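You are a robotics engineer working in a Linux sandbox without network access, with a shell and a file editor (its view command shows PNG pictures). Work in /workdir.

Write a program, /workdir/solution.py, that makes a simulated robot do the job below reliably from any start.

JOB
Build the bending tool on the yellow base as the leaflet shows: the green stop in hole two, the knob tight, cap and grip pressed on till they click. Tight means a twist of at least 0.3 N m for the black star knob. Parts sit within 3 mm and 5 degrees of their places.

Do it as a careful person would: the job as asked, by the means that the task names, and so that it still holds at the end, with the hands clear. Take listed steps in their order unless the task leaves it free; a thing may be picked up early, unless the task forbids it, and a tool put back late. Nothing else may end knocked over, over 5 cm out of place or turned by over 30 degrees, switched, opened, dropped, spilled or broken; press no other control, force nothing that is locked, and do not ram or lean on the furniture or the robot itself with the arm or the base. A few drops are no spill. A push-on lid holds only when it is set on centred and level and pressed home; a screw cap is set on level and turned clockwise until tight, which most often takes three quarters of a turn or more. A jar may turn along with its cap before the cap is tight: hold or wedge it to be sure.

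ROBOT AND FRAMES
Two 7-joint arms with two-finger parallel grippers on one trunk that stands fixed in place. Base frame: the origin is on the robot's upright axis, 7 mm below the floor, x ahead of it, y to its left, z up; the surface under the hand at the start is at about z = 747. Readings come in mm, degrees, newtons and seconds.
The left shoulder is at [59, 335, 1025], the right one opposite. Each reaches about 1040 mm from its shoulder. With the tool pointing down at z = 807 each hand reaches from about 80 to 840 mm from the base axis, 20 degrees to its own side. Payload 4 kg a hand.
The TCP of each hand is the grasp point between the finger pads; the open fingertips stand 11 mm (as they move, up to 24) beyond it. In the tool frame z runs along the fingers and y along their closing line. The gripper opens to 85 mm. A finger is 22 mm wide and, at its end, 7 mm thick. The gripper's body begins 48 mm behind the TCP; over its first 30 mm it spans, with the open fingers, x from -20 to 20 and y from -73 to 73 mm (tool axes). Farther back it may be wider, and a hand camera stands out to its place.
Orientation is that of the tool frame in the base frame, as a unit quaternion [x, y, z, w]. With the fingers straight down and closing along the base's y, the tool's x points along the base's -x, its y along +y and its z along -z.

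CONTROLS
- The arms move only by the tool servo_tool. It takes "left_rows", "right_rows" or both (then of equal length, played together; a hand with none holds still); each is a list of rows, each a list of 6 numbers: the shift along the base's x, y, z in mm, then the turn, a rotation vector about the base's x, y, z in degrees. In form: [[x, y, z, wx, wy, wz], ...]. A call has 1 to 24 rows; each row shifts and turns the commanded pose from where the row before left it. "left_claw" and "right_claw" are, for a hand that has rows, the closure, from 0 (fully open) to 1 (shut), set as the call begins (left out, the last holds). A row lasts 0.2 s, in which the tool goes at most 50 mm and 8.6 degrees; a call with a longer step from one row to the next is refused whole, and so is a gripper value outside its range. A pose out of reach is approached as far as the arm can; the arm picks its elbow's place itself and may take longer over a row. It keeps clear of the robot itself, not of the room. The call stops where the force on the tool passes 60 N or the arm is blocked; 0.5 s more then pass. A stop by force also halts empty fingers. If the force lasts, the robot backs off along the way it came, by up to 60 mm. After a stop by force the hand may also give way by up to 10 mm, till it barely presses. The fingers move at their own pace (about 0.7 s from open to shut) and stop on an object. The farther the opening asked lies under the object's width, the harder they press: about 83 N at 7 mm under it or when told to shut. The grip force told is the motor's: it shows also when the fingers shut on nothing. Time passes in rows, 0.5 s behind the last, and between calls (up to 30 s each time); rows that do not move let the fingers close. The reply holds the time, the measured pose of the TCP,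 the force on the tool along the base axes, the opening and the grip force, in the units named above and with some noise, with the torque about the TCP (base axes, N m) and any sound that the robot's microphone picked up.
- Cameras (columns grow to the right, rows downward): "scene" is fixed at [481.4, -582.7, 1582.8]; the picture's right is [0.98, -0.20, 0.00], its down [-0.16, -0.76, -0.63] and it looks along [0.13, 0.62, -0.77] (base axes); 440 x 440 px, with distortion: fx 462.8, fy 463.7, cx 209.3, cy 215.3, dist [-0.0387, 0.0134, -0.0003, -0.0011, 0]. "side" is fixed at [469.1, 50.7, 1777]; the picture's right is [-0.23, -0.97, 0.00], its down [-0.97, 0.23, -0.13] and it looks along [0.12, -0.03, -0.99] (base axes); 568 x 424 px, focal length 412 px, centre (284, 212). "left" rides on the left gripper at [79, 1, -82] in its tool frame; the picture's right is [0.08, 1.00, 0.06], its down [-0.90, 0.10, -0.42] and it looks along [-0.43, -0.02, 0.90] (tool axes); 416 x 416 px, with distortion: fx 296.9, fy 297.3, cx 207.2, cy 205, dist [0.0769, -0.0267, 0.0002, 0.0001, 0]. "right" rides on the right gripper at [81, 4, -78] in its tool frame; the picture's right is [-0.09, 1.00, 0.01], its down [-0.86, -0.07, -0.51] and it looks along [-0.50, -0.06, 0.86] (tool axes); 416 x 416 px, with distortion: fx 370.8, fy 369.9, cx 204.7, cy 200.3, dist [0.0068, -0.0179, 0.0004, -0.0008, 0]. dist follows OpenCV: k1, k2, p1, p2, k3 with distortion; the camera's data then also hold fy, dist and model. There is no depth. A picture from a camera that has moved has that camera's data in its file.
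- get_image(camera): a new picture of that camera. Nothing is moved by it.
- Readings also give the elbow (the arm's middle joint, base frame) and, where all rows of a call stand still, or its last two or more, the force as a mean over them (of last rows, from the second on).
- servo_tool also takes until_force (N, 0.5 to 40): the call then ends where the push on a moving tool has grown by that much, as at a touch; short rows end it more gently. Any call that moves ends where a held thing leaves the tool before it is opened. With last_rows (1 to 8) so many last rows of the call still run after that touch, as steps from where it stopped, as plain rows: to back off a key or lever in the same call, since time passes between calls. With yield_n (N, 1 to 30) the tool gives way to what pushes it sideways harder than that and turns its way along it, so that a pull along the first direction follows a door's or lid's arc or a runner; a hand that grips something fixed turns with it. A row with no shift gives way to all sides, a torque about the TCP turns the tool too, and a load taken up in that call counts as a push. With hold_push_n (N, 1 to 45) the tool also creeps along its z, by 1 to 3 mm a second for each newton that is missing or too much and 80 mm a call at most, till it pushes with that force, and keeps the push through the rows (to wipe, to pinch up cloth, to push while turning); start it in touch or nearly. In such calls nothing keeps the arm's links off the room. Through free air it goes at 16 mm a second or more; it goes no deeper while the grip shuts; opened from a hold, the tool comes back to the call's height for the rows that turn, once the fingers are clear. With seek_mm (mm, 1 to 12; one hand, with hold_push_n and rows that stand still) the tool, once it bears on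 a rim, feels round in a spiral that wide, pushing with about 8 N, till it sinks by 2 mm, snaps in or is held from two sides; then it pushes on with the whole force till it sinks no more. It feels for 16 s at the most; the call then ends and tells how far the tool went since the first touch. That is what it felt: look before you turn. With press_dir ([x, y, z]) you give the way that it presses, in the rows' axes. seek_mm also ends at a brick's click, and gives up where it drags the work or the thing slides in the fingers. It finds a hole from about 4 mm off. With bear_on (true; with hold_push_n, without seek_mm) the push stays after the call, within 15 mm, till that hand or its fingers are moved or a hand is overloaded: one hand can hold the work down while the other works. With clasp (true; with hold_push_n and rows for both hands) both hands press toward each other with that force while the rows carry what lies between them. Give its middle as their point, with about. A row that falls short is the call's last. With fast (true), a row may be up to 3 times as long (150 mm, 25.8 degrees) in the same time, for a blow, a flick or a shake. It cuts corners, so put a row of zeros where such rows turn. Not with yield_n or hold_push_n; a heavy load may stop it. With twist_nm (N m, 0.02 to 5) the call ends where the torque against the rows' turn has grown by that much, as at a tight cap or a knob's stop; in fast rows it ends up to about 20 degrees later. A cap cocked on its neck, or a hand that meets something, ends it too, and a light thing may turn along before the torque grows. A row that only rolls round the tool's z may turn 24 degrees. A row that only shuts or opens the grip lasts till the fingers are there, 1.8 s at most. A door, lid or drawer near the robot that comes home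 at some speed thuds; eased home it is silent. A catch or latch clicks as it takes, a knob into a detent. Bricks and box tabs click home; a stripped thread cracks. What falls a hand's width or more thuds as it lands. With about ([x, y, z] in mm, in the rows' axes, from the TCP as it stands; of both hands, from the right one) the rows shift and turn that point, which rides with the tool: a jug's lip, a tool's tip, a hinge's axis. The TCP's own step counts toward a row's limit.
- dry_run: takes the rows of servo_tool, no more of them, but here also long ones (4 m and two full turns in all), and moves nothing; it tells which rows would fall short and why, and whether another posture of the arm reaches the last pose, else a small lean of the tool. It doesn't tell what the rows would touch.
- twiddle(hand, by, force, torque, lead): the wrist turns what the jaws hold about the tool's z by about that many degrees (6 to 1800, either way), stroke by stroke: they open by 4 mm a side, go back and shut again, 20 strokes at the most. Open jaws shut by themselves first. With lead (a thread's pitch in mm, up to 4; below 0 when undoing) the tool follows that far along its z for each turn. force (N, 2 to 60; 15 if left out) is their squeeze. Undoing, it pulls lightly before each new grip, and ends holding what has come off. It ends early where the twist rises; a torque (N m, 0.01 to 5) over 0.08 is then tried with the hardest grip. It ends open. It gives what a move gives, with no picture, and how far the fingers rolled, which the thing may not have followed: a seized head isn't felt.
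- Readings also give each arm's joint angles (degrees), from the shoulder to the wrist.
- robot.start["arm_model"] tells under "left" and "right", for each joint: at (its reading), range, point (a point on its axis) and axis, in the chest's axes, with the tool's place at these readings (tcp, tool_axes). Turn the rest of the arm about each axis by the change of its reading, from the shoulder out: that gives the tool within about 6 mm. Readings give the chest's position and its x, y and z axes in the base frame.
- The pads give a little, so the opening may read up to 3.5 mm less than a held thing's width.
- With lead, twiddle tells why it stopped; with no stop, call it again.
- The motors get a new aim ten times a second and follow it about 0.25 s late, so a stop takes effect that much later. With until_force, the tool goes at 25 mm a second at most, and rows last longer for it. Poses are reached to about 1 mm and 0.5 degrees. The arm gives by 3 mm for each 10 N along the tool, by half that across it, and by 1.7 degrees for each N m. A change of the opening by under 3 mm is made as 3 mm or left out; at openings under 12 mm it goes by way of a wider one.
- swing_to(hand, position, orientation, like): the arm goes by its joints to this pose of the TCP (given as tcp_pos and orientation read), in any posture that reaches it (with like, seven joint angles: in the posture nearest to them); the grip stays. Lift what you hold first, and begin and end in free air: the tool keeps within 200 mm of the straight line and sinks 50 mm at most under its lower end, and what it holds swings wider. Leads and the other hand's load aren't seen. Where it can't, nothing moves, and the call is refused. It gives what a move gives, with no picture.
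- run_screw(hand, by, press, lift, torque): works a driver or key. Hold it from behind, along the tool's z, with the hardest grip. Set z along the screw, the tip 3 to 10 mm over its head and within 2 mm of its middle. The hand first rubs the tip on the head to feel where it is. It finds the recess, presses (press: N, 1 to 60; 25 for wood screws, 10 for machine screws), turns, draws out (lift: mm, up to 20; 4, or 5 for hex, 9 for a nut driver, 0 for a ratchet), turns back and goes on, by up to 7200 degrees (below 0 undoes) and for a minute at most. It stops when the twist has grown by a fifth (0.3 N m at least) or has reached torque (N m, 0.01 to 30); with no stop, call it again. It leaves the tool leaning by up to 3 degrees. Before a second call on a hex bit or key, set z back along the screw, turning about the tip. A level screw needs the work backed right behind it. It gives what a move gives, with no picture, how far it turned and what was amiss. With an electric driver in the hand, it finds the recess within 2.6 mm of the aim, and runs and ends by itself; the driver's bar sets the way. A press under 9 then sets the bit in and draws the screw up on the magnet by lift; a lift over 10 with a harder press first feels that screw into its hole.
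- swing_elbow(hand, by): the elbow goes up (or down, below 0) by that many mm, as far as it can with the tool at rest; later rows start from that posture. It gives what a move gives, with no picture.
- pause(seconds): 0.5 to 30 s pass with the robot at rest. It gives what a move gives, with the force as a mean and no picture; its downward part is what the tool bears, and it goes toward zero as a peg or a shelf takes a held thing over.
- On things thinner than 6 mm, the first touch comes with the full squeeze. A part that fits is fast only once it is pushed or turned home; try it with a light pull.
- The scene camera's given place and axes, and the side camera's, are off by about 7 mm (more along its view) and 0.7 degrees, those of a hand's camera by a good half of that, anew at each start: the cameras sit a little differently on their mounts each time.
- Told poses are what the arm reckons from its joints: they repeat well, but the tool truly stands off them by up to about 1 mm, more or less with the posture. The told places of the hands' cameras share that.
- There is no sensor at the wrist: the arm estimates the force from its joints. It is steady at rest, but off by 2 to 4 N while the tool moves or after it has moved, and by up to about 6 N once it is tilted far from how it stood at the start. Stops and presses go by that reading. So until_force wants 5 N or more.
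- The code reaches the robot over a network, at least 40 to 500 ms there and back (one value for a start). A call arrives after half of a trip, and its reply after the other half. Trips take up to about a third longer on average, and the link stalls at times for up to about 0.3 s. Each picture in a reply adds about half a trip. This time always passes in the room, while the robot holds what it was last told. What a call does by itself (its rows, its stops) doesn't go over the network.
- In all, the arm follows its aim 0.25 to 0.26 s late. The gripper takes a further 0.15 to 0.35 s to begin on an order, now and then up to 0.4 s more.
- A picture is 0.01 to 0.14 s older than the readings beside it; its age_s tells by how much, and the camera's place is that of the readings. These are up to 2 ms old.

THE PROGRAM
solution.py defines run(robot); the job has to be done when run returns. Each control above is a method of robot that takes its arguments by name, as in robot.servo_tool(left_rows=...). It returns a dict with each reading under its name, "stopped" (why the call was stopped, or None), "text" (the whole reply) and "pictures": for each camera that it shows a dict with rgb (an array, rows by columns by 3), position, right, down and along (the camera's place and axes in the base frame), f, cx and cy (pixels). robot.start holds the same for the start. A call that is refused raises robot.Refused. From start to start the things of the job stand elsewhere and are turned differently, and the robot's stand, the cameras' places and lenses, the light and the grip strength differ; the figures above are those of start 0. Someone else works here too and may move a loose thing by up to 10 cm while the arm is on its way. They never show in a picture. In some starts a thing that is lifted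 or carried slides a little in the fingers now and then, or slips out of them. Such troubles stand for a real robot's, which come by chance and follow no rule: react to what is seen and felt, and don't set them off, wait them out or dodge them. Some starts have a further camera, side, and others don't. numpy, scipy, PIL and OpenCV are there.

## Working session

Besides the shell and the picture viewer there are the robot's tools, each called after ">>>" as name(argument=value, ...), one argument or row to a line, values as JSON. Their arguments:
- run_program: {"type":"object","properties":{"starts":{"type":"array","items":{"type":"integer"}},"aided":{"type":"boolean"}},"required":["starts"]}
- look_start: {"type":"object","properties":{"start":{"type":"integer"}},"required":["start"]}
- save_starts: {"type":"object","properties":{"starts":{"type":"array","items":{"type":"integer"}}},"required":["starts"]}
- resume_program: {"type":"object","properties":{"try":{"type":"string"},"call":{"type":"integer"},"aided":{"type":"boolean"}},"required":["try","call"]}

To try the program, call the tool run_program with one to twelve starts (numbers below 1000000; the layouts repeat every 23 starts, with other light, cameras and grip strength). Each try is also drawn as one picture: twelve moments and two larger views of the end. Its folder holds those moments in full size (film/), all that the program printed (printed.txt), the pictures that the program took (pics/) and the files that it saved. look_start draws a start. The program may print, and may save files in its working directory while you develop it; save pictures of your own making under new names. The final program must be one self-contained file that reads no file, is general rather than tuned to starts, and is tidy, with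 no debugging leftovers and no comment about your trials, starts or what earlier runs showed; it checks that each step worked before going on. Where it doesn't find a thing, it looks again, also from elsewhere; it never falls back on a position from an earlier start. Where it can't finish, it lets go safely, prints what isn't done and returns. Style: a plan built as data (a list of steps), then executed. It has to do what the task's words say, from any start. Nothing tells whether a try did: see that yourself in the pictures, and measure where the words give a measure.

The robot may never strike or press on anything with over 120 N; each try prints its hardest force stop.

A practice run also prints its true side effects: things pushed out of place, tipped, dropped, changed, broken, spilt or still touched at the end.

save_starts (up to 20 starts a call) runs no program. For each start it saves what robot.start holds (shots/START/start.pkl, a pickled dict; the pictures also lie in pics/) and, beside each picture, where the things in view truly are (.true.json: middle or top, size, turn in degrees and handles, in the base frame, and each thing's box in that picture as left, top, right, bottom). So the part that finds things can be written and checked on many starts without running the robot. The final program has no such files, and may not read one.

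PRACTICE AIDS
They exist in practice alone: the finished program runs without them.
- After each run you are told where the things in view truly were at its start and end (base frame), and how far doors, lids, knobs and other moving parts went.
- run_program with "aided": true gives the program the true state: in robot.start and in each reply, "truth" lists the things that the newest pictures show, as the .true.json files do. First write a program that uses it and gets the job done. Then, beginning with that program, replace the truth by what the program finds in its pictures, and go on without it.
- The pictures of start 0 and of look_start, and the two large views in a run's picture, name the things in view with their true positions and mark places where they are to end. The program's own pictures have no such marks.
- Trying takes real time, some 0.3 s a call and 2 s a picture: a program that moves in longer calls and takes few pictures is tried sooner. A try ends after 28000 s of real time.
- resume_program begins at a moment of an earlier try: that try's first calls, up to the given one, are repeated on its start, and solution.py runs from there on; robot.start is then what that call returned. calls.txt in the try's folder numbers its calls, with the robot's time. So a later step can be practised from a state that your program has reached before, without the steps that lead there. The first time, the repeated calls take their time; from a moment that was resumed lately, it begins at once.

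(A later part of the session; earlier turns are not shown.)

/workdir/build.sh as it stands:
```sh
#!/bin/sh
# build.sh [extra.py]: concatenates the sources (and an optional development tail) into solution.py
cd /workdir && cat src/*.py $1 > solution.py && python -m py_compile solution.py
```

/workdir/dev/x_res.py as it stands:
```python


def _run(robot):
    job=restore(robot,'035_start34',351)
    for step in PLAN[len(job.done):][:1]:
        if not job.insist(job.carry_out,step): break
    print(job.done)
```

>>> run_program(
  starts=[212,213,214,215,216,217,218,219,220,221,222,223],
  aided=false,
)

```text
start 212: the program ran to its end; ended at 1690 s after 984 calls; force stops 0; side effects: none; picture: runs/047_start212/film.png
truly, at the start (base frame, mm): bar stop middle [696.0, 325.0, 775.0], turned 94.0 degrees; thrust ring middle [625.0, 279.0, 752.0], turned -127.0 degrees; bending lever middle [831.0, -26.0, 776.0], turned -81.0 degrees; forming die middle [646.0, -104.0, 752.0], turned 116.0 degrees; thick washer middle [445.0, 248.0, 751.0], turned 110.0 degrees; roller pin middle [492.0, 19.0, 764.0], turned -28.0 degrees; steel roller middle [720.0, 173.0, 750.0], turned -117.0 degrees; black star knob middle [736.0, -91.0, 752.0], turned -80.0 degrees; pin cap middle [688.0, -212.0, 747.0], turned -148.0 degrees; lever grip middle [465.0, -149.0, 753.0], turned 63.0 degrees; pin holder middle [535.0, 264.0, 748.0], turned -80.0 degrees
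truly, at the end (base frame, mm): bar stop middle [631.0, 88.0, 781.0], turned -49.0 degrees; thrust ring middle [647.0, 33.0, 764.0], turned -63.0 degrees; bending lever middle [657.0, -53.0, 799.0], turned -83.0 degrees; forming die middle [647.0, 33.0, 804.0], turned 127.0 degrees; thick washer middle [647.0, 33.0, 820.0], turned 97.0 degrees; roller pin middle [654.0, -21.0, 800.0], turned -34.0 degrees; steel roller middle [654.0, -21.0, 805.0], turned -142.0 degrees; black star knob middle [647.0, 33.0, 835.0], turned -142.0 degrees; pin cap middle [654.0, -21.0, 823.0], turned -125.0 degrees; lever grip middle [668.0, -148.0, 826.0], turned -162.0 degrees; head rail middle [610.0, -604.0, 757.0], turned -61.0 degrees; rail rest middle [610.0, -604.0, 747.0], turned -61.0 degrees; plain baluster middle [719.0, -365.0, 830.0], turned -101.0 degrees; pin holder middle [535.0, 264.0, 748.0], turned -80.0 degrees
the left hand was stopped (stopped in row 6 (left hand): the held thing left the tool; the commanded pose is now the measured one)
the die is no longer where it was
The bending tool is built.

start 213: the program ran to its end; ended at 1605 s after 947 calls; force stops 0; side effects: none; picture: runs/047_start213/film.png
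truly, at the start (base frame, mm): bar stop middle [590.0, -98.0, 772.0], turned -142.0 degrees; thrust ring middle [678.0, 322.0, 746.0], turned -75.0 degrees; bending lever middle [787.0, -15.0, 771.0], turned -86.0 degrees; forming die middle [511.0, 70.0, 751.0], turned 150.0 degrees; thick washer middle [558.0, 202.0, 750.0], turned 134.0 degrees; roller pin middle [621.0, 233.0, 765.0], turned 29.0 degrees; steel roller middle [645.0, -291.0, 749.0], turned -66.0 degrees; black star knob middle [674.0, -129.0, 751.0], turned -162.0 degrees; pin cap middle [798.0, 331.0, 746.0], turned 80.0 degrees; lever grip middle [411.0, -36.0, 752.0], turned 47.0 degrees; pin holder middle [607.0, 270.0, 748.0], turned -36.0 degrees; plain baluster middle [661.0, -397.0, 831.0], turned -62.0 degrees; twisted baluster middle [713.0, -370.0, 831.0], turned -62.0 degrees
truly, at the end (base frame, mm): bar stop middle [614.0, 92.0, 777.0], turned 151.0 degrees; thrust ring middle [628.0, 41.0, 762.0], turned -114.0 degrees; bending lever middle [635.0, -37.0, 794.0], turned -85.0 degrees; forming die middle [628.0, 41.0, 798.0], turned 163.0 degrees; thick washer middle [627.0, 42.0, 813.0], turned 65.0 degrees; roller pin middle [632.0, -8.0, 795.0], turned -74.0 degrees; steel roller middle [632.0, -8.0, 800.0], turned -52.0 degrees; black star knob middle [628.0, 41.0, 827.0], turned 41.0 degrees; pin cap middle [632.0, -8.0, 816.0], turned -4.0 degrees; lever grip middle [642.0, -124.0, 819.0], turned 82.0 degrees; head rail middle [553.0, -634.0, 757.0], turned -102.0 degrees; rail rest middle [553.0, -634.0, 746.0], turned -102.0 degrees; plain baluster middle [661.0, -397.0, 831.0], turned -62.0 degrees; twisted baluster middle [713.0, -370.0, 831.0], turned -62.0 degrees
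the knob did not get tight
The bending tool is built.

start 214: the program ran to its end; ended at 1599 s after 961 calls; force stops 0; side effects: none; picture: runs/047_start214/film.png
truly, at the start (base frame, mm): bar stop middle [487.0, 86.0, 779.0], turned -52.0 degrees; thrust ring middle [764.0, 149.0, 756.0], turned 72.0 degrees; bending lever middle [816.0, -120.0, 780.0], turned -93.0 degrees; forming die middle [508.0, -353.0, 756.0], turned -6.0 degrees; thick washer middle [604.0, 236.0, 755.0], turned 57.0 degrees; roller pin middle [532.0, -82.0, 768.0], turned 31.0 degrees; steel roller middle [514.0, -155.0, 754.0], turned 160.0 degrees; black star knob middle [757.0, -241.0, 756.0], turned 10.0 degrees; pin cap middle [625.0, -223.0, 751.0], turned 70.0 degrees; lever grip middle [810.0, 56.0, 757.0], turned -129.0 degrees; twisted baluster middle [623.0, -515.0, 835.0], turned -53.0 degrees; plain baluster middle [670.0, -481.0, 835.0], turned -53.0 degrees; plain baluster middle [577.0, -550.0, 835.0], turned -53.0 degrees; bar stand middle [623.0, -515.0, 759.0], turned -53.0 degrees
truly, at the end (base frame, mm): bar stop middle [659.0, -16.0, 785.0], turned -24.0 degrees; thrust ring middle [666.0, -72.0, 769.0], turned 50.0 degrees; bending lever middle [661.0, -159.0, 804.0], turned -93.0 degrees; forming die middle [666.0, -72.0, 808.0], turned -95.0 degrees; thick washer middle [667.0, -73.0, 824.0], turned 90.0 degrees; roller pin middle [663.0, -127.0, 805.0], turned 8.0 degrees; steel roller middle [663.0, -127.0, 809.0], turned 132.0 degrees; black star knob middle [666.0, -72.0, 840.0], turned -172.0 degrees; pin cap middle [663.0, -127.0, 828.0], turned 108.0 degrees; lever grip middle [655.0, -254.0, 830.0], turned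 112.0 degrees; plain baluster middle [577.0, -550.0, 835.0], turned -53.0 degrees; twisted baluster middle [623.0, -515.0, 835.0], turned -53.0 degrees; plain baluster middle [670.0, -481.0, 835.0], turned -53.0 degrees; head rail middle [513.0, -733.0, 763.0], turned -34.0 degrees; bar stand middle [623.0, -515.0, 759.0], turned -53.0 degrees; rail rest middle [513.0, -733.0, 751.0], turned -34.0 degrees
the right hand was stopped (stopped in row 13 (right hand): the held thing left the tool; the commanded pose is now the measured one)
The bending tool is built.

start 215: the program ran to its end; ended at 1466 s after 879 calls; force stops 0; side effects: none; picture: runs/047_start215/film.png
truly, at the start (base frame, mm): bar stop middle [499.0, 19.0, 775.0], turned 80.0 degrees; thrust ring middle [785.0, 79.0, 754.0], turned -29.0 degrees; bending lever middle [768.0, -162.0, 776.0], turned -102.0 degrees; forming die middle [755.0, 183.0, 754.0], turned -55.0 degrees; thick washer middle [623.0, 74.0, 753.0], turned 89.0 degrees; roller pin middle [853.0, 182.0, 765.0], turned -150.0 degrees; steel roller middle [529.0, 227.0, 752.0], turned 174.0 degrees; black star knob middle [709.0, -408.0, 754.0], turned 86.0 degrees; pin cap middle [547.0, -238.0, 750.0], turned -157.0 degrees; lever grip middle [669.0, -268.0, 755.0], turned 45.0 degrees; pin holder middle [704.0, 77.0, 751.0], turned -88.0 degrees; plain baluster middle [590.0, -478.0, 834.0], turned -103.0 degrees
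truly, at the end (base frame, mm): bar stop middle [669.0, -71.0, 780.0], turned 168.0 degrees; thrust ring middle [673.0, -121.0, 765.0], turned -58.0 degrees; bending lever middle [666.0, -199.0, 797.0], turned -95.0 degrees; forming die middle [673.0, -122.0, 801.0], turned -33.0 degrees; thick washer middle [673.0, -122.0, 815.0], turned 77.0 degrees; roller pin middle [668.0, -170.0, 798.0], turned 92.0 degrees; steel roller middle [668.0, -170.0, 802.0], turned -161.0 degrees; black star knob middle [673.0, -122.0, 829.0], turned -49.0 degrees; pin cap middle [668.0, -171.0, 818.0], turned -167.0 degrees; lever grip middle [658.0, -284.0, 820.0], turned 89.0 degrees; plain baluster middle [590.0, -478.0, 834.0], turned -103.0 degrees; twisted baluster middle [646.0, -491.0, 834.0], turned -103.0 degrees; plain baluster middle [703.0, -504.0, 834.0], turned -103.0 degrees; bar stand middle [646.0, -491.0, 758.0], turned -103.0 degrees
The bending tool is built.

start 216: the program ran to its end; ended at 1467 s after 866 calls; force stops 0; side effects: none; picture: runs/047_start216/film.png
truly, at the start (base frame, mm): bar stop middle [569.0, 536.0, 779.0], turned -60.0 degrees; thrust ring middle [671.0, 456.0, 757.0], turned -82.0 degrees; bending lever middle [575.0, 35.0, 770.0], turned -64.0 degrees; forming die middle [554.0, 322.0, 757.0], turned -55.0 degrees; thick washer middle [497.0, 450.0, 756.0], turned 80.0 degrees; roller pin middle [481.0, 311.0, 768.0], turned -178.0 degrees; steel roller middle [550.0, -113.0, 755.0], turned 179.0 degrees; black star knob middle [437.0, 216.0, 757.0], turned -138.0 degrees; pin cap middle [383.0, 6.0, 752.0], turned 81.0 degrees; lever grip middle [455.0, -107.0, 758.0], turned 48.0 degrees;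 pin holder middle [584.0, 453.0, 754.0], turned -88.0 degrees; plain baluster middle [599.0, -227.0, 836.0], turned -111.0 degrees; twisted baluster middle [653.0, -248.0, 836.0], turned -111.0 degrees
truly, at the end (base frame, mm): bar stop middle [598.0, 239.0, 785.0], turned 177.0 degrees; thrust ring middle [613.0, 187.0, 769.0], turned -117.0 degrees; bending lever middle [619.0, 104.0, 802.0], turned -85.0 degrees; forming die middle [612.0, 187.0, 807.0], turned -79.0 degrees; thick washer middle [613.0, 186.0, 822.0], turned 47.0 degrees; roller pin middle [617.0, 135.0, 804.0], turned 112.0 degrees; steel roller middle [617.0, 135.0, 808.0], turned 94.0 degrees; black star knob middle [613.0, 187.0, 837.0], turned 24.0 degrees; pin cap middle [617.0, 135.0, 825.0], turned 133.0 degrees; lever grip middle [626.0, 13.0, 828.0], turned 64.0 degrees; head rail middle [579.0, -515.0, 763.0], turned -57.0 degrees; rail rest middle [579.0, -515.0, 752.0], turned -57.0 degrees; pin holder middle [584.0, 453.0, 754.0], turned -88.0 degrees; plain baluster middle [599.0, -227.0, 836.0], turned -111.0 degrees; twisted baluster middle [653.0, -248.0, 836.0], turned -111.0 degrees
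The bending tool is built.

start 217: the program ran to its end; ended at 1689 s after 942 calls; force stops 0; side effects: none; picture: runs/047_start217/film.png
truly, at the start (base frame, mm): bar stop middle [626.0, 174.0, 776.0], turned -34.0 degrees; thrust ring middle [758.0, 308.0, 751.0], turned 136.0 degrees; bending lever middle [649.0, -122.0, 769.0], turned 14.0 degrees; forming die middle [676.0, 200.0, 756.0], turned 78.0 degrees; thick washer middle [600.0, 282.0, 755.0], turned -107.0 degrees; roller pin middle [694.0, 367.0, 767.0], turned 148.0 degrees; steel roller middle [481.0, -9.0, 754.0], turned 172.0 degrees; black star knob middle [498.0, 82.0, 756.0], turned 180.0 degrees; pin cap middle [756.0, -272.0, 751.0], turned -129.0 degrees; lever grip middle [630.0, -287.0, 757.0], turned 112.0 degrees; plain baluster middle [767.0, -389.0, 836.0], turned -33.0 degrees; twisted baluster middle [798.0, -340.0, 836.0], turned -33.0 degrees; plain baluster middle [830.0, -292.0, 836.0], turned -33.0 degrees; bar stand middle [798.0, -340.0, 760.0], turned -33.0 degrees
truly, at the end (base frame, mm): bar stop middle [659.0, 118.0, 782.0], turned -79.0 degrees; thrust ring middle [676.0, 69.0, 767.0], turned 58.0 degrees; bending lever middle [687.0, -9.0, 799.0], turned -81.0 degrees; forming die middle [676.0, 69.0, 803.0], turned 102.0 degrees; thick washer middle [676.0, 68.0, 817.0], turned 130.0 degrees; roller pin middle [683.0, 20.0, 800.0], turned 105.0 degrees; steel roller middle [683.0, 20.0, 804.0], turned -158.0 degrees; black star knob middle [676.0, 69.0, 831.0], turned 3.0 degrees; pin cap middle [683.0, 20.0, 821.0], turned 8.0 degrees; lever grip middle [700.0, -94.0, 823.0], turned -96.0 degrees; head rail middle [661.0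, -645.0, 762.0], turned -67.0 degrees; rail rest middle [661.0, -645.0, 752.0], turned -67.0 degrees; plain baluster middle [767.0, -389.0, 836.0], turned -33.0 degrees
the knob is no longer where it was
The bending tool is built.

start 218: the program ran to its end; ended at 2113 s after 979 calls; force stops 0; side effects: none; picture: runs/047_start218/film.png
truly, at the start (base frame, mm): bar stop middle [579.0, 316.0, 765.0], turned 110.0 degrees; thrust ring middle [691.0, 203.0, 742.0], turned -29.0 degrees; bending lever middle [760.0, 27.0, 766.0], turned -93.0 degrees; forming die middle [535.0, -157.0, 742.0], turned -174.0 degrees; thick washer middle [511.0, 201.0, 741.0], turned 113.0 degrees; roller pin middle [569.0, 98.0, 754.0], turned 129.0 degrees; steel roller middle [674.0, -185.0, 740.0], turned -50.0 degrees; black star knob middle [510.0, 72.0, 743.0], turned -67.0 degrees; pin cap middle [589.0, -347.0, 737.0], turned -89.0 degrees; lever grip middle [734.0, -225.0, 744.0], turned 99.0 degrees; pin holder middle [601.0, 202.0, 739.0], turned -89.0 degrees
truly, at the end (base frame, mm): bar stop middle [606.0, 35.0, 771.0], turned 118.0 degrees; thrust ring middle [623.0, -18.0, 755.0], turned -32.0 degrees; bending lever middle [636.0, -103.0, 790.0], turned -82.0 degrees; forming die middle [624.0, -18.0, 794.0], turned 132.0 degrees; thick washer middle [624.0, -18.0, 810.0], turned 140.0 degrees; roller pin middle [631.0, -71.0, 791.0], turned -151.0 degrees; steel roller middle [631.0, -72.0, 795.0], turned 107.0 degrees; black star knob middle [623.0, -18.0, 825.0], turned 132.0 degrees; pin cap middle [631.0, -72.0, 813.0], turned 54.0 degrees; lever grip middle [650.0, -196.0, 816.0], turned 175.0 degrees; plain baluster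 middle [706.0, -475.0, 821.0], turned -58.0 degrees; head rail middle [602.0, -703.0, 749.0], turned -103.0 degrees; rail rest middle [602.0, -703.0, 737.0], turned -103.0 degrees; twisted baluster middle [755.0, -445.0, 821.0], turned -58.0 degrees
the roller is no longer where it was
The bending tool is built.

start 219: the program ran to its end; ended at 1939 s after 1027 calls; force stops 0; side effects: none; picture: runs/047_start219/film.png
truly, at the start (base frame, mm): bar stop middle [541.0, 217.0, 771.0], turned -41.0 degrees; thrust ring middle [763.0, 115.0, 750.0], turned -88.0 degrees; bending lever middle [705.0, -250.0, 765.0], turned -104.0 degrees; forming die middle [539.0, -128.0, 750.0], turned 115.0 degrees; thick washer middle [598.0, 109.0, 749.0], turned -70.0 degrees; roller pin middle [726.0, 9.0, 761.0], turned 21.0 degrees; steel roller middle [507.0, 110.0, 748.0], turned -77.0 degrees; black star knob middle [613.0, -223.0, 750.0], turned -81.0 degrees; pin cap middle [564.0, -231.0, 745.0], turned -144.0 degrees; lever grip middle [892.0, 152.0, 751.0], turned 143.0 degrees; pin holder middle [680.0, 112.0, 747.0], turned -88.0 degrees
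truly, at the end (base frame, mm): bar stop middle [650.0, -27.0, 776.0], turned -153.0 degrees; thrust ring middle [649.0, -79.0, 761.0], turned -117.0 degrees; bending lever middle [633.0, -155.0, 793.0], turned -102.0 degrees; forming die middle [649.0, -79.0, 797.0], turned -140.0 degrees; thick washer middle [650.0, -79.0, 812.0], turned -31.0 degrees; roller pin middle [639.0, -127.0, 794.0], turned 104.0 degrees; steel roller middle [639.0, -127.0, 798.0], turned -28.0 degrees; black star knob middle [649.0, -79.0, 826.0], turned -131.0 degrees; pin cap middle [639.0, -127.0, 815.0], turned -86.0 degrees; lever grip middle [616.0, -240.0, 817.0], turned -176.0 degrees; plain baluster middle [530.0, -529.0, 830.0], turned -75.0 degrees; twisted baluster middle [586.0, -514.0, 830.0], turned -75.0 degrees; plain baluster middle [642.0, -499.0, 830.0], turned -75.0 degrees; bar stand middle [586.0, -514.0, 754.0], turned -75.0 degrees; head rail middle [428.0, -739.0, 757.0], turned -66.0 degrees; rail rest middle [428.0, -738.0, 746.0], turned -66.0 degrees
the knob is no longer where it was
The bending tool is built.

start 220: the program ran to its end; ended at 1609 s after 889 calls; force stops 0; side effects: none; picture: runs/047_start220/film.png
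truly, at the start (base frame, mm): bar stop middle [436.0, 211.0, 781.0], turned -106.0 degrees; thrust ring middle [740.0, 67.0, 760.0], turned -136.0 degrees; bending lever middle [788.0, -118.0, 782.0], turned -98.0 degrees; forming die middle [513.0, -23.0, 760.0], turned -143.0 degrees; thick washer middle [623.0, 189.0, 759.0], turned 53.0 degrees; roller pin middle [714.0, 329.0, 771.0], turned 115.0 degrees; steel roller middle [403.0, -75.0, 758.0], turned 44.0 degrees; black star knob middle [814.0, 104.0, 760.0], turned -80.0 degrees; pin cap middle [573.0, -205.0, 756.0], turned 56.0 degrees; lever grip middle [636.0, -233.0, 761.0], turned 103.0 degrees; plain baluster middle [500.0, -381.0, 840.0], turned -101.0 degrees; twisted baluster middle [557.0, -393.0, 840.0], turned -101.0 degrees; plain baluster middle [614.0, -404.0, 840.0], turned -101.0 degrees; pin holder middle [682.0, 128.0, 757.0], turned -136.0 degrees; bar stand middle [557.0, -393.0, 764.0], turned -101.0 degrees
truly, at the end (base frame, mm): bar stop middle [636.0, 25.0, 787.0], turned 141.0 degrees; thrust ring middle [636.0, -28.0, 772.0], turned -176.0 degrees; bending lever middle [621.0, -107.0, 804.0], turned -100.0 degrees; forming die middle [635.0, -28.0, 809.0], turned -173.0 degrees; thick washer middle [636.0, -28.0, 823.0], turned 124.0 degrees; roller pin middle [626.0, -78.0, 805.0], turned -21.0 degrees; steel roller middle [627.0, -78.0, 810.0], turned 8.0 degrees; black star knob middle [636.0, -28.0, 838.0], turned 91.0 degrees; pin cap middle [626.0, -78.0, 827.0], turned 123.0 degrees; lever grip middle [606.0, -195.0, 829.0], turned -147.0 degrees; plain baluster middle [500.0, -381.0, 840.0], turned -101.0 degrees; twisted baluster middle [557.0, -393.0,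 840.0], turned -101.0 degrees; plain baluster middle [614.0, -404.0, 840.0], turned -101.0 degrees; head rail middle [426.0, -733.0, 767.0], turned -101.0 degrees; rail rest middle [426.0, -733.0, 756.0], turned -101.0 degrees; bar stand middle [557.0, -393.0, 764.0], turned -101.0 degrees
The bending tool is built.

start 221: the program ran to its end; ended at 1642 s after 850 calls; force stops 0; side effects: none; picture: runs/047_start221/film.png
truly, at the start (base frame, mm): bar stop middle [471.0, 226.0, 767.0], turned 102.0 degrees; thrust ring middle [762.0, 174.0, 744.0], turned -95.0 degrees; bending lever middle [757.0, -77.0, 768.0], turned -96.0 degrees; forming die middle [465.0, 9.0, 744.0], turned 159.0 degrees; thick washer middle [578.0, 163.0, 743.0], turned -87.0 degrees; roller pin middle [727.0, 98.0, 756.0], turned -129.0 degrees; steel roller middle [471.0, -162.0, 742.0], turned 28.0 degrees; black star knob middle [647.0, 289.0, 744.0], turned -179.0 degrees; pin cap middle [415.0, -255.0, 739.0], turned -22.0 degrees; lever grip middle [667.0, -182.0, 745.0], turned -76.0 degrees; plain baluster middle [580.0, -399.0, 823.0], turned -104.0 degrees; twisted baluster middle [636.0, -413.0, 823.0], turned -104.0 degrees; pin holder middle [670.0, 168.0, 741.0], turned -87.0 degrees
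truly, at the end (base frame, mm): bar stop middle [615.0, 17.0, 773.0], turned 115.0 degrees; thrust ring middle [624.0, -40.0, 757.0], turned 163.0 degrees; bending lever middle [622.0, -127.0, 792.0], turned -91.0 degrees; forming die middle [624.0, -40.0, 797.0], turned 26.0 degrees; thick washer middle [625.0, -40.0, 813.0], turned -165.0 degrees; roller pin middle [623.0, -94.0, 793.0], turned 158.0 degrees; steel roller middle [623.0, -95.0, 798.0], turned 138.0 degrees; black star knob middle [624.0, -40.0, 828.0], turned 169.0 degrees; pin cap middle [623.0, -95.0, 816.0], turned 74.0 degrees; lever grip middle [620.0, -223.0, 819.0], turned -155.0 degrees; plain baluster middle [580.0, -399.0, 823.0], turned -104.0 degrees; twisted baluster middle [636.0, -413.0, 823.0], turned -104.0 degrees; head rail middle [502.0, -729.0, 750.0], turned -136.0 degrees; rail rest middle [502.0, -728.0, 739.0], turned -136.0 degrees; plain baluster middle [693.0, -427.0, 823.0], turned -104.0 degrees; bar stand middle [636.0, -413.0, 747.0], turned -104.0 degrees
The bending tool is built.

start 222: the program ran to its end; ended at 1560 s after 848 calls; force stops 0; side effects: none; picture: runs/047_start222/film.png
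truly, at the start (base frame, mm): bar stop middle [464.0, 263.0, 766.0], turned -104.0 degrees; thrust ring middle [685.0, 351.0, 745.0], turned -47.0 degrees; bending lever middle [781.0, 56.0, 761.0], turned -69.0 degrees; forming die middle [615.0, 240.0, 745.0], turned -173.0 degrees; thick washer middle [521.0, 372.0, 744.0], turned 79.0 degrees; roller pin middle [697.0, 460.0, 756.0], turned -154.0 degrees; steel roller middle [683.0, -78.0, 743.0], turned -118.0 degrees; black star knob middle [696.0, 191.0, 745.0], turned -96.0 degrees; pin cap middle [686.0, 10.0, 741.0], turned -124.0 degrees; lever grip middle [476.0, 142.0, 746.0], turned -31.0 degrees; pin holder middle [603.0, 361.0, 742.0], turned -97.0 degrees; plain baluster middle [647.0, -257.0, 825.0], turned -102.0 degrees
truly, at the end (base frame, mm): bar stop middle [624.0, 177.0, 772.0], turned 175.0 degrees; thrust ring middle [635.0, 127.0, 757.0], turned -24.0 degrees; bending lever middle [639.0, 48.0, 788.0], turned -87.0 degrees; forming die middle [635.0, 126.0, 793.0], turned -118.0 degrees; thick washer middle [636.0, 127.0, 807.0], turned 121.0 degrees; roller pin middle [637.0, 77.0, 789.0], turned 122.0 degrees; steel roller middle [638.0, 77.0, 794.0], turned -135.0 degrees; black star knob middle [635.0, 126.0, 821.0], turned 116.0 degrees; pin cap middle [637.0, 77.0, 810.0], turned 143.0 degrees; lever grip middle [643.0, -39.0, 812.0], turned 123.0 degrees; head rail middle [561.0, -538.0, 752.0], turned -99.0 degrees; rail rest middle [561.0, -538.0, 741.0], turned -99.0 degrees; pin holder middle [603.0, 361.0, 742.0], turned -97.0 degrees; plain baluster middle [647.0, -257.0, 825.0], turned -102.0 degrees
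The bending tool is built.

start 223: the program ran to its end; ended at 1593 s after 834 calls; force stops 0; side effects: none; picture: runs/047_start223/film.png
truly, at the start (base frame, mm): bar stop middle [544.0, 267.0, 779.0], turned 50.0 degrees; thrust ring middle [817.0, 266.0, 758.0], turned -65.0 degrees; bending lever middle [784.0, -109.0, 779.0], turned -107.0 degrees; forming die middle [409.0, 125.0, 758.0], turned -93.0 degrees; thick washer middle [656.0, 231.0, 757.0], turned 97.0 degrees; roller pin middle [629.0, -117.0, 769.0], turned 175.0 degrees; steel roller middle [500.0, -55.0, 756.0], turned -136.0 degrees; black star knob middle [690.0, -324.0, 758.0], turned -180.0 degrees; pin cap middle [679.0, -252.0, 753.0], turned 20.0 degrees; lever grip middle [528.0, 160.0, 759.0], turned -139.0 degrees; plain baluster middle [574.0, -440.0, 838.0], turned -76.0 degrees; twisted baluster middle [630.0, -426.0, 838.0], turned -76.0 degrees; plain baluster middle [686.0, -412.0, 838.0], turned -76.0 degrees
truly, at the end (base frame, mm): bar stop middle [627.0, 53.0, 784.0], turned -23.0 degrees; thrust ring middle [636.0, 2.0, 769.0], turned -85.0 degrees; bending lever middle [636.0, -76.0, 801.0], turned -90.0 degrees; forming die middle [636.0, 2.0, 806.0], turned -70.0 degrees; thick washer middle [637.0, 3.0, 820.0], turned 59.0 degrees; roller pin middle [636.0, -47.0, 802.0], turned -140.0 degrees; steel roller middle [636.0, -47.0, 807.0], turned -134.0 degrees; black star knob middle [636.0, 2.0, 834.0], turned -172.0 degrees; pin cap middle [636.0, -47.0, 823.0], turned 137.0 degrees; lever grip middle [636.0, -164.0, 826.0], turned -166.0 degrees; plain baluster middle [574.0, -440.0, 838.0], turned -76.0 degrees; twisted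 baluster middle [630.0, -426.0, 838.0], turned -76.0 degrees; head rail middle [536.0, -714.0, 765.0], turned -111.0 degrees; rail rest middle [536.0, -714.0, 754.0], turned -111.0 degrees; plain baluster middle [686.0, -412.0, 838.0], turned -76.0 degrees; bar stand middle [630.0, -426.0, 762.0], turned -76.0 degrees
The bending tool is built.
```

```bash
cd /workdir; ls runs/047_start213; head -5 runs/047_start213/calls.txt; grep -n -i "twist\|snap\|click\|thud\|crack" runs/047_start213/calls.txt | head -60; grep -n "def screw" -A95 solution.py
```

```text
calls.txt
film
film.png
pics
printed.txt
solution.py
1 5.4 s servo_tool
2 6.1 s servo_tool
3 6.9 s servo_tool
4 11.9 s servo_tool
5 12.9 s pause
1804:    def screw(self, step):
1805-        """Turns the knob down its thread, stroke by stroke, until it is tight."""
1806-        if self.hand.load:
1807-            self.release()
1808-        travel = self.inspect(step)
1809-        plan = self.entered(step) and plan_stroke(self.room('knob'), self.things['knob'], self.shunned)
1810-        if not plan:
1811-            raise Setback('the knob does not sit where a hand can turn it')
1812-        hand, (start, stroke), centre = self.use(plan[0]), plan[1:], self.things['knob'].pose.p
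1813-        width = GRASPS['knob'][0].width * self.base.scale
1814-        self.travel(start.shifted(40 * UP))
1815-        idle = hand.twist(12)
1816-        for turned in range(0, 9 * 360, stroke):
1817-            hand.open_to(width + 5 + 2 * FINGER_GAP)
1818-            if turned:
1819-                hand.send(rows_along(helix(hand.tool, centre, -stroke)))
1820-                hand.aim = hand.tool
1821-            hand.go(start.shifted(-min(PITCH * turned / 360, travel) * UP), 4, until_force=10)
1822-            hand.open_to(0)
1823-            if abs(hand.opening - width - 1) > 5:
1824-                raise Setback('the fingers did not close on the knob')
1825-            if self.tighten(centre, stroke, idle):
1826-                hand.open_to(width + 5)
1827-                return self.release()
1828-        raise Setback('the knob did not get tight')
1829-
1830-    def tighten(self, centre, stroke, idle):
1831-        """Makes one stroke, little by little once the knob resists. Tells whether it has come tight: the twist
1832-        shows it, or the star stands against the hardest grip and forces the fingers apart."""
1833-        hand, start, twists, narrowest = self.hand, self.hand.tool, [0, 0], self.hand.opening
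1834-        for _ in range(40):
1835-            left = stroke - (wrap(start.yaw - hand.tool.yaw - 90) + 90)
1836-            narrowest = min(narrowest, hand.opening)
1837-            if max(twists[-2:]) > 0.2 or hand.opening > narrowest + 1:
1838-                hand.send(rows_along(helix(hand.tool, centre, 4)))
1839-                twists.append(hand.twist() - idle)
1840-            elif left < 2 or hand.send(rows_along(helix(hand.tool, centre, left)), twist_nm=0.45):
1841-                break
1842-            else:
1843-                twists.append(0.45)
1844-            if min(twists[-2:]) > TIGHT or hand.opening > narrowest + 2.3:
1845-                return True
1846-        return False
1847-
1848-    def swing_lever(self, angle):
1849-        """Turns the fitted lever by its grip, or by its spigot while that is bare."""
1850-        name = 'grip' if self.height_on_seat(STEPS['grip']) < np.inf else 'lever'
1851-        handle = self.things[name]
1852-        self.hold_in_place(name, angle)
1853-        hand, start = self.hand, self.hand.aim
1854-        self.things[name], hand.load = handle, None
1855-        for part in np.linspace(0, angle, int(abs(angle) / 8) + 2)[1:]:
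1856-            hand.go(start.turned(part * UP, self.base.pose.p), 4, until_force=15)
1857-        self.turn_lever(angle)
1858-        self.release()
1859-
1860-    def align(self, step, tolerances=(6, 6, 6, 6, 6)):
1861-        """Swings the lever until it points about as in the leaflet."""
1862-        for tolerance in tolerances:
1863-            askew = self.measure_lever()
1864-            if abs(askew) < tolerance:
1865-                return
1866-            self.swing_lever(np.clip(-askew, -62, 62))
1867-        raise Setback(f'the {step.part} does not point as it should')
1868-
1869-    def straighten(self, step):
1870-        self.align(step, (0.5, 0.6, 0.8, 1.0))
1871-
1872-    def uncover(self, step):
1873-        """Swings the lever off a part that it shuts in, sets the part aside and swings the lever back."""
1874-        def frees(angle):
1875-            self.turn_lever(angle)
1876-            transfer = self.plan_aside(step)
1877-            self.turn_lever(-angle)
1878-            return bool(transfer.side)
1879-
1880-        self.measure_lever()
1881-        turns = free_turns(self.room(*self.done), self.things['lever'])
1882-        angle = next((angle for angle in turns if abs(angle) in (30, 45, 60) and frees(angle)), 0)
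1883-        if angle:
1884-            self.swing_lever(angle)
1885-            self.locate(step.part)
1886-            self.set_aside(step, needed=True)
1887-            self.align(STEPS['lever'])
1888-
1889-    def make_way(self):
1890-        """Sets aside the loose parts that the lever would meet or shut in."""
1891-        outline = cKDTree(self.seated(STEPS['lever']).skin[:, :2])
1892-        for later in PLAN:
1893-            if later.part in self.things and later.part not in ('lever', *self.done):
1894-                if outline.query(self.things[later.part].skin[:, :2])[0].min() < 100:
1895-                    self.locate(later.part)
1896-                    self.set_aside(later, needed=outline.query(self.things[later.part].skin[:, :2])[0].min() < 8)
1897-
1898-    def bring(self, step):
1899-        """Takes the part from where it lies to its seat."""
```

View /workdir/runs/047_start213/film.png

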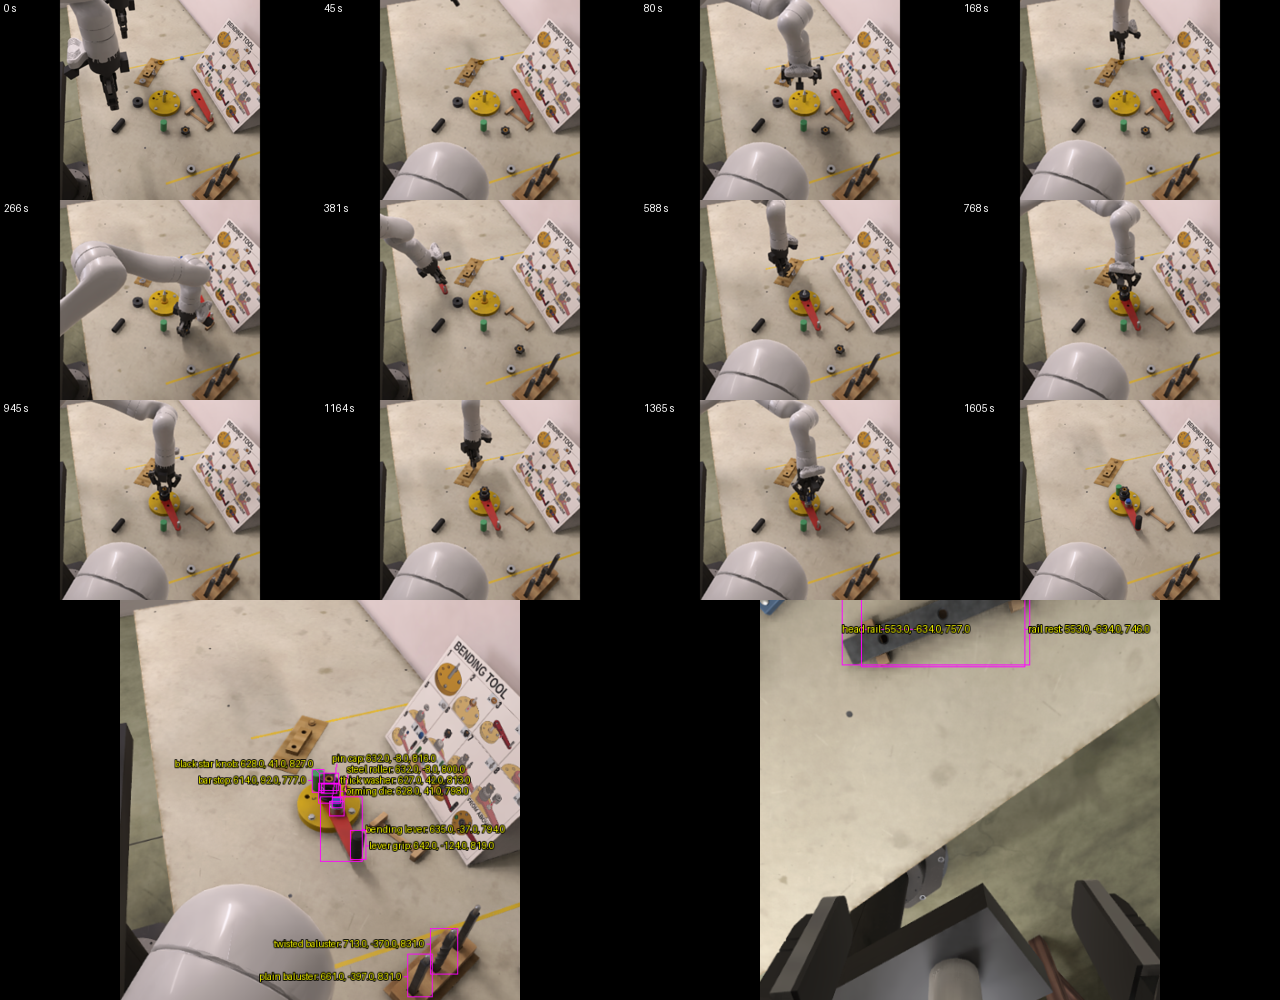

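```bash
cd /workdir && awk '$2>690 && $2<1130' runs/047_start213/calls.txt | awk '{printf "%s:%s:%s ", $1,$2,substr($4,1,1)} END{print ""}' | fold -w 200; grep -n "^TIGHT\|^PITCH\|TIGHT" solution.py; grep -n "def twist" -A16 solution.py; cat dev/mkres.sh; ls runs/047_start213/pics | head -5; ls runs/047_start213/pics | wc -l
```

```text
439:691.2:s 440:692.2:p 441:692.3:g 442:697.8:s 443:699.8:s 444:700.9:p 445:700.9:g 446:705.5:s 447:709.4:s 448:710.5:p 449:711.6:p 450:712.6:p 451:713.7:p 452:714.7:p 453:715.8:p 454:716.9:p 455:717.
9:p 456:719.0:p 457:720.0:p 458:721.1:p 459:722.1:p 460:724.3:s 461:727.0:s 462:728.4:s 463:735.9:s 464:737.5:s 465:743.0:s 466:744.0:s 467:745.9:s 468:752.9:s 469:754.4:s 470:759.8:s 471:760.8:s 472:
762.8:s 473:768.1:s 474:769.9:s 475:775.3:s 476:776.3:s 477:778.1:s 478:783.5:s 479:785.1:s 480:790.5:s 481:791.4:s 482:793.3:s 483:799.1:s 484:800.7:s 485:806.1:s 486:807.1:s 487:808.6:s 488:814.0:s 
489:815.6:s 490:821.0:s 491:821.9:s 492:823.3:s 493:829.1:s 494:830.7:s 495:836.0:s 496:837.0:s 497:838.9:s 498:845.0:s 499:846.8:s 500:852.2:s 501:853.2:s 502:855.0:s 503:860.8:s 504:862.6:s 505:868.
0:s 506:869.0:s 507:870.5:s 508:875.9:s 509:877.5:s 510:882.9:s 511:883.8:s 512:885.7:s 513:891.1:s 514:892.7:s 515:898.0:s 516:899.0:s 517:900.4:s 518:905.7:s 519:907.5:s 520:913.0:s 521:914.0:s 522:
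915.3:s 523:920.7:s 524:922.3:s 525:927.7:s 526:928.6:s 527:930.0:s 528:935.4:s 529:937.1:s 530:942.5:s 531:943.5:s 532:945.4:s 533:950.8:s 534:952.3:s 535:957.7:s 536:958.8:s 537:960.2:s 538:965.6:s 
539:967.1:s 540:972.5:s 541:973.5:s 542:975.6:s 543:980.9:s 544:982.5:s 545:988.0:s 546:989.0:s 547:990.5:s 548:996.0:s 549:997.0:p 550:998.6:s 551:1001.2:s 552:1005.5:s 553:1006.9:s 554:1010.3:s 555:
1011.3:p 556:1011.4:g 557:1015.9:s 558:1017.0:p 559:1017.0:g 560:1022.6:s 561:1024.3:s 562:1025.3:p 563:1025.4:g 564:1027.5:s 565:1028.5:p 566:1029.6:p 567:1030.6:p 568:1031.7:p 569:1032.7:p 570:1033.
8:p 571:1034.8:p 572:1035.9:p 573:1037.0:p 574:1038.0:p 575:1039.1:p 576:1040.2:p 577:1041.5:s 578:1044.3:s 579:1045.7:s 580:1049.7:s 581:1050.5:s 582:1051.5:p 583:1052.6:p 584:1053.7:p 585:1054.7:p 5
86:1055.8:p 587:1056.8:p 588:1057.6:s 589:1058.7:p 590:1059.7:p 591:1060.8:p 592:1061.9:p 593:1062.9:p 594:1064.0:p 595:1064.8:s 596:1065.5:s 597:1066.6:p 598:1067.7:p 599:1068.7:p 600:1069.8:p 601:10
70.8:p 602:1071.9:p 603:1072.7:s 604:1073.7:p 605:1074.8:p 606:1075.8:p 607:1076.9:p 608:1078.0:p 609:1079.0:p 610:1079.8:s 611:1080.8:p 612:1081.9:p 613:1083.0:p 614:1084.0:p 615:1085.1:p 616:1086.1:
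p 617:1086.9:s 618:1088.0:p 619:1089.0:p 620:1090.1:p 621:1091.1:p 622:1092.2:p 623:1093.3:p 624:1094.0:s 625:1095.1:p 626:1096.2:p 627:1097.2:p 628:1098.3:p 629:1099.3:p 630:1100.4:p 631:1102.0:s 632
:1103.2:s 633:1105.7:s 634:1106.9:s 635:1108.2:s 636:1109.2:p 637:1109.3:g 638:1113.4:s 639:1114.5:p 640:1114.5:g 641:1120.2:s 642:1121.8:s 643:1122.8:p 644:1122.9:g 645:1123.8:s 646:1127.0:s 647:1128
.1:p 648:1128.2:g 
1315:TIGHT = 0.55
1844:            if min(twists[-2:]) > TIGHT or hand.opening > narrowest + 2.3:
629:    def twist(self, samples=6):
630-        """The mean torque about the upright."""
631-        total = 0
632-        for _ in range(samples):
633-            self.rest()
634-            total += self.reading('torque')[2]
635-        return total / samples
636-
637-    def send(self, rows, **options):
638-        """Plays the rows; tells whether they ran to their end."""
639-        for first in range(0, len(rows), 24):
640-            options[f'{self.side}_rows'] = np.array(rows[first:first + 24], float).tolist()
641-            self.note(self.robot.servo_tool(**options))
642-            if self.reply['stopped'] or 'out of reach' in self.reply['text']:
643-                self.aim = self.tool
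644-                return False
645-        return True
#!/bin/sh
# mkres.sh RUN CALL NSTEPS [extra.py]: builds a solution.py that resumes at the step mark of that call
cat > /workdir/dev/x_res.py <<E2


def _run(robot):
    job=restore(robot,'$1',$2)
    for step in PLAN[len(job.done):][:$3]:
        if not job.insist(job.carry_out,step): break
    print(job.done)
E2
/workdir/build.sh "dev/tail.py dev/x_res.py $4"
000_left.json
000_left.png
000_right.json
000_right.png
000_scene.json
384
```

```bash
cd /workdir && sed -n 1898,1990p solution.py; cat dev/tail.py | head -120
```

```text
    def bring(self, step):
        """Takes the part from where it lies to its seat."""
        if step.part == 'lever':
            self.make_way()
        if step.on == 'lever':
            self.align(STEPS['lever'])
        self.locate(step.part)
        self.set_aside(step)
        transfer = self.plan_fitting(step, self.things[step.part])
        if not transfer.side and 'lever' in self.done:
            self.uncover(step)
            transfer = self.plan_fitting(step, self.things[step.part])
        if not transfer.side:
            if step.part in self.strayed:
                self.mistaken[step.part].append(self.things[step.part])
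                self.lose(step.part)
            raise Setback(f'neither hand can take the {step.part} to its seat')
        self.pick(step.part, transfer)
        self.insert(step, transfer.target)

    def carry_out(self, step):
        for name in [*self.lost, step.part]:
            if name not in self.things:
                self.search(name)
        if not self.entered(step):
            self.bring(step)
        if step.finish:
            getattr(self, step.finish)(step)
        elif self.hand.load:
            self.release()
        if step.part not in self.done:
            self.settle(step)
        self.done.append(step.part)

    def lay_down_load(self):
        hand, room = self.hand, self.room()
        hold = hand.load.pose.inv()
        places = self.free_places(hand.carried(), angle_between(hold.axis, -UP) > 40)
        targets = [place @ Pose(R=turn(spin * UP)) for place in places for spin in (ONCE if hand.load.name == 'lever' else ANY_SIDE)]
        _, target = cheapest([(effort(hand.side, target @ hold, HOVER, self.shunned) + norm(target.p - hand.aim.p) / 500, target)
                              for target in targets],
                             lambda target: room.crowding((target @ hold).shifted(5 * UP), hand.opening))
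        if not target:
            raise Setback(f'there is no place to lay the {hand.load.name} down')
        self.lift()
        self.put_down(target)

    def recover(self):
        """After a setback: gets the hand empty and clear."""
        hand = self.hand
        hand.rest()
        hand.aim = hand.tool
        if hand.laden:
            self.attempt(self.lay_down_load)
        if hand.laden:
            self.attempt(hand.lower, hand.aim.shifted((self.base.pose.p[2] - hand.aim.p[2]) * UP))
        elif hand.load:
            self.lost[hand.load.name], hand.load = hand.carried().middle, None
        self.attempt(self.release)
        self.attempt(self.travel, hand.parking)
        self.attempt(hand.unwind)

    def attempt(self, action, *arguments):
        """Tells whether the action went through; prints why if it didn't."""
        try:
            action(*arguments)
        except Exception as setback:
            print(setback)
            return False
        return True

    def insist(self, action, *arguments):
        for _ in range(8):
            if self.attempt(action, *arguments):
                return True
            self.recover()
        return False


def run(robot):
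    job = Job(robot)
    if any(job.attempt(job.take_stock, shift) for shift in (0, 50, -50)):
        for step in PLAN:
            if not job.insist(job.carry_out, step):
                break
    job.attempt(job.park)
    undone = [f'{step.finish or "fit"} the {step.part}' for step in PLAN[len(job.done):]]
    print('Not done: ' + ', '.join(undone) if undone else 'The bending tool is built.')


# ---- development harness
import pickle, time, traceback
np.set_printoptions(precision=2, suppress=True, linewidth=220)
TRUE_NAMES={'bar stop':'stop','thrust ring':'ring','bending lever':'lever','forming die':'die','thick washer':'washer','roller pin':'pin','steel roller':'roller','black star knob':'knob','pin cap':'cap','lever grip':'grip'}
DEV=dict(truth={},kept=[],calls=0,t=0,pics={})
LOG=open('log.txt','w') if __name__!='__main__' else None
def log(*a): print(f"[{DEV['calls']} {DEV['t']:.0f}s]",*[f'{x:.2f}' if isinstance(x,(float,np.floating)) else x for x in a],file=LOG,flush=True)
def off(b,R=np.eye(3)):
    t=DEV['truth'].get(b.name)
    if t is None: return ''
    return f"err {np.round((b.middle-t['centre'])@R,1)} tilt {t.get('tilt')}"
def mark(job,step):
    log('== step',len(job.done),step.part); keep('mark',job,[]); DEV['kept'][-1].update(clutter=np.packbits(job.clutter),lost=dict(job.lost))
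def describe(t,part):
    if not t.side: return 'none'
    a,b=part.pose@t.hold,t.target@t.hold
    return f"{t.side} cost {t.cost:.2f} pick yaw {a.yaw:.0f} slant {angle_between(a.axis,-UP):.0f} {np.round(posture(t.side,a))} place {np.round(t.target.p)} yaw {b.yaw:.0f} slant {angle_between(b.axis,-UP):.0f} {np.round(posture(t.side,b))}"
def plain(b): return b and (b.name,b.pose.p,b.pose.R,b.scale)
def keep(tag,job,views,body=None):
    DEV['kept'].append(dict(tag=tag,call=DEV['calls'],things=[plain(b) for b in job.things.values()],body=plain(body),load=plain(job.hand.load),side=job.hand.side,done=list(job.done),truth=dict(DEV['truth']),
        views=[(v.number,[s for s,h in job.hands.items() if h.camera is v.camera][0],v.opening) for v in views],
        cams={s:(h.camera.told.p,h.camera.told.R,h.camera.mount.p,h.camera.mount.R,np.median(h.camera.casts,0)) for s,h in job.hands.items()}))
_view_init=View.__init__
def _init(self,picture,camera,opening):
    _view_init(self,picture,camera,opening); self.number=DEV['calls']; DEV['pics'][self.number]={k:v for k,v in picture.items() if k!='rgb'}
    DEV['pics'][self.number]['png']=cv2.imencode('.png',picture['rgb'])[1]
View.__init__=_init
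class Spy:
    def __init__(s,r): s.r=r; s.start=r.start; s.Refused=r.Refused
    def __getattr__(s,n):
        def call(**k):
            o=getattr(s.r,n)(**k); DEV['calls']+=1; DEV['t']=o.get('t',DEV['t'])
            if n=='get_image':
                for t in o.get('truth') or []:
                    if t['name'] in TRUE_NAMES: DEV['truth'][TRUE_NAMES[t['name']]]=t
                    elif 'centre' in t:
                        L=DEV.setdefault('by',[]); m=[u for u in L if u['name']==t['name'] and norm(np.subtract(u['centre'],t['centre']))<40]
                        if m and (m[0]['centre']!=t['centre'] or m[0].get('yaw')!=t.get('yaw')): log('BYSTANDER',t['name'],m[0]['centre'],m[0].get('yaw'),t['centre'],t.get('yaw'),t.get('tilt'))
                        if m: L.remove(m[0])
                        L.append(t)
            st=o.get('stopped')
            if st and 'asked' not in st:
                h='left' if 'left hand' in st else 'right'; log('!! stopped',st,*[o.get(h+'_'+n) for n in ('tcp_pos','ft_force','torque','joint angles')])
            if o.get('heard'): log('!! heard',o['heard'])
            if n!='dry_run' and 'out of reach' in o['text']: log('!! reach',[l for l in o['text'].split('\n') if 'reach' in l or 'joint angles' in l])
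            return o
        return call
_run=run
def restore(robot,run,call):
    k=[k for k in pickle.load(open(f'/workdir/runs/{run}/kept.pkl','rb'))['kept'] if k['tag']=='mark' and k['call']==call][0]
    job=Job(robot); job.things={n:Body(n,Pose(p,R),s) for n,p,R,s in k['things']}; job.done=k['done']; job.lost=k['lost']; job.hand=job.hands[k['side']]
    job.clutter=np.unpackbits(k['clutter'])[:AREA[...,0].size].reshape(AREA.shape[:2])>0; DEV['calls']+=call
    for s,c in k['cams'].items(): h=job.hands[s]; h.camera.told=Pose(c[0],c[1]); h.camera.mount=Pose(c[2],c[3]); h.camera.casts=[c[4]]*50
    return job
def run(robot):
    t=time.process_time()
    try: _run(Spy(robot))
    except Exception: log(traceback.format_exc()); print(traceback.format_exc()[-150:])
    log('cpu',time.process_time()-t)
    pickle.dump(dict(kept=DEV['kept'],pics=DEV['pics']),open('kept.pkl','wb'))
```

```bash
cd /workdir && cmp solution.py solution_047.py && cat > solution.py <<'E'
import numpy as np
def run(robot):
    def mean():
        r=[robot.pause(seconds=0.5) for _ in range(12)]
        return np.mean([x['left_torque'][2] for x in r]), r[-1]['left_gripper_width'], r[-1]['left_grip_force']
    held=mean(); print('held', held)
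    robot.servo_tool(left_rows=[[0]*6]*6, left_claw=0.2)
    idle=mean(); print('open', idle, 'twist', held[0]-idle[0])
E
```

```text
(no output)
```

>>> resume_program(
  try="047_start213",
  call=624,
  aided=true,
)

```text
start 213: the program ran to its end; ended at 1122 s after 25 calls; force stops 0; side effects: the hand isn't clear of bn knob; picture: runs/048_start213/film.png
truly, at the start (base frame, mm): bar stop middle [590.0, -98.0, 772.0], turned -142.0 degrees; thrust ring middle [678.0, 322.0, 746.0], turned -75.0 degrees; bending lever middle [787.0, -15.0, 771.0], turned -86.0 degrees; forming die middle [511.0, 70.0, 751.0], turned 150.0 degrees; thick washer middle [558.0, 202.0, 750.0], turned 134.0 degrees; roller pin middle [621.0, 233.0, 765.0], turned 29.0 degrees; steel roller middle [645.0, -291.0, 749.0], turned -66.0 degrees; black star knob middle [674.0, -129.0, 751.0], turned -162.0 degrees; pin cap middle [798.0, 331.0, 746.0], turned 80.0 degrees; lever grip middle [411.0, -36.0, 752.0], turned 47.0 degrees; pin holder middle [607.0, 270.0, 748.0], turned -36.0 degrees; plain baluster middle [661.0, -397.0, 831.0], turned -62.0 degrees; twisted baluster middle [713.0, -370.0, 831.0], turned -62.0 degrees
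truly, at the end (base frame, mm): bar stop middle [590.0, -98.0, 772.0], turned -142.0 degrees; thrust ring middle [628.0, 41.0, 762.0], turned -114.0 degrees; bending lever middle [634.0, -37.0, 794.0], turned -85.0 degrees; forming die middle [628.0, 41.0, 798.0], turned 163.0 degrees; thick washer middle [627.0, 42.0, 813.0], turned 65.0 degrees; roller pin middle [621.0, 233.0, 765.0], turned 29.0 degrees; steel roller middle [645.0, -291.0, 749.0], turned -66.0 degrees; black star knob middle [628.0, 41.0, 827.0], turned 41.0 degrees; pin cap middle [798.0, 331.0, 746.0], turned 80.0 degrees; lever grip middle [411.0, -36.0, 752.0], turned 47.0 degrees; lever rest middle [753.0, -77.0, 748.0], turned -59.0 degrees; pin holder middle [606.0, 270.0, 748.0], turned -36.0 degrees; bending tool leaflet middle [943.0, 39.0, 872.0], turned -85.0 degrees; head rail middle [553.0, -634.0, 757.0], turned -102.0 degrees; rail rest middle [553.0, -634.0, 746.0], turned -102.0 degrees; plain baluster middle [661.0, -397.0, 831.0], turned -62.0 degrees
held (np.float64(0.6216666666666667), 36.0, 72.9)
open (np.float64(-0.13750000000000004), 68.0, 0.0) twist 0.7591666666666668
```

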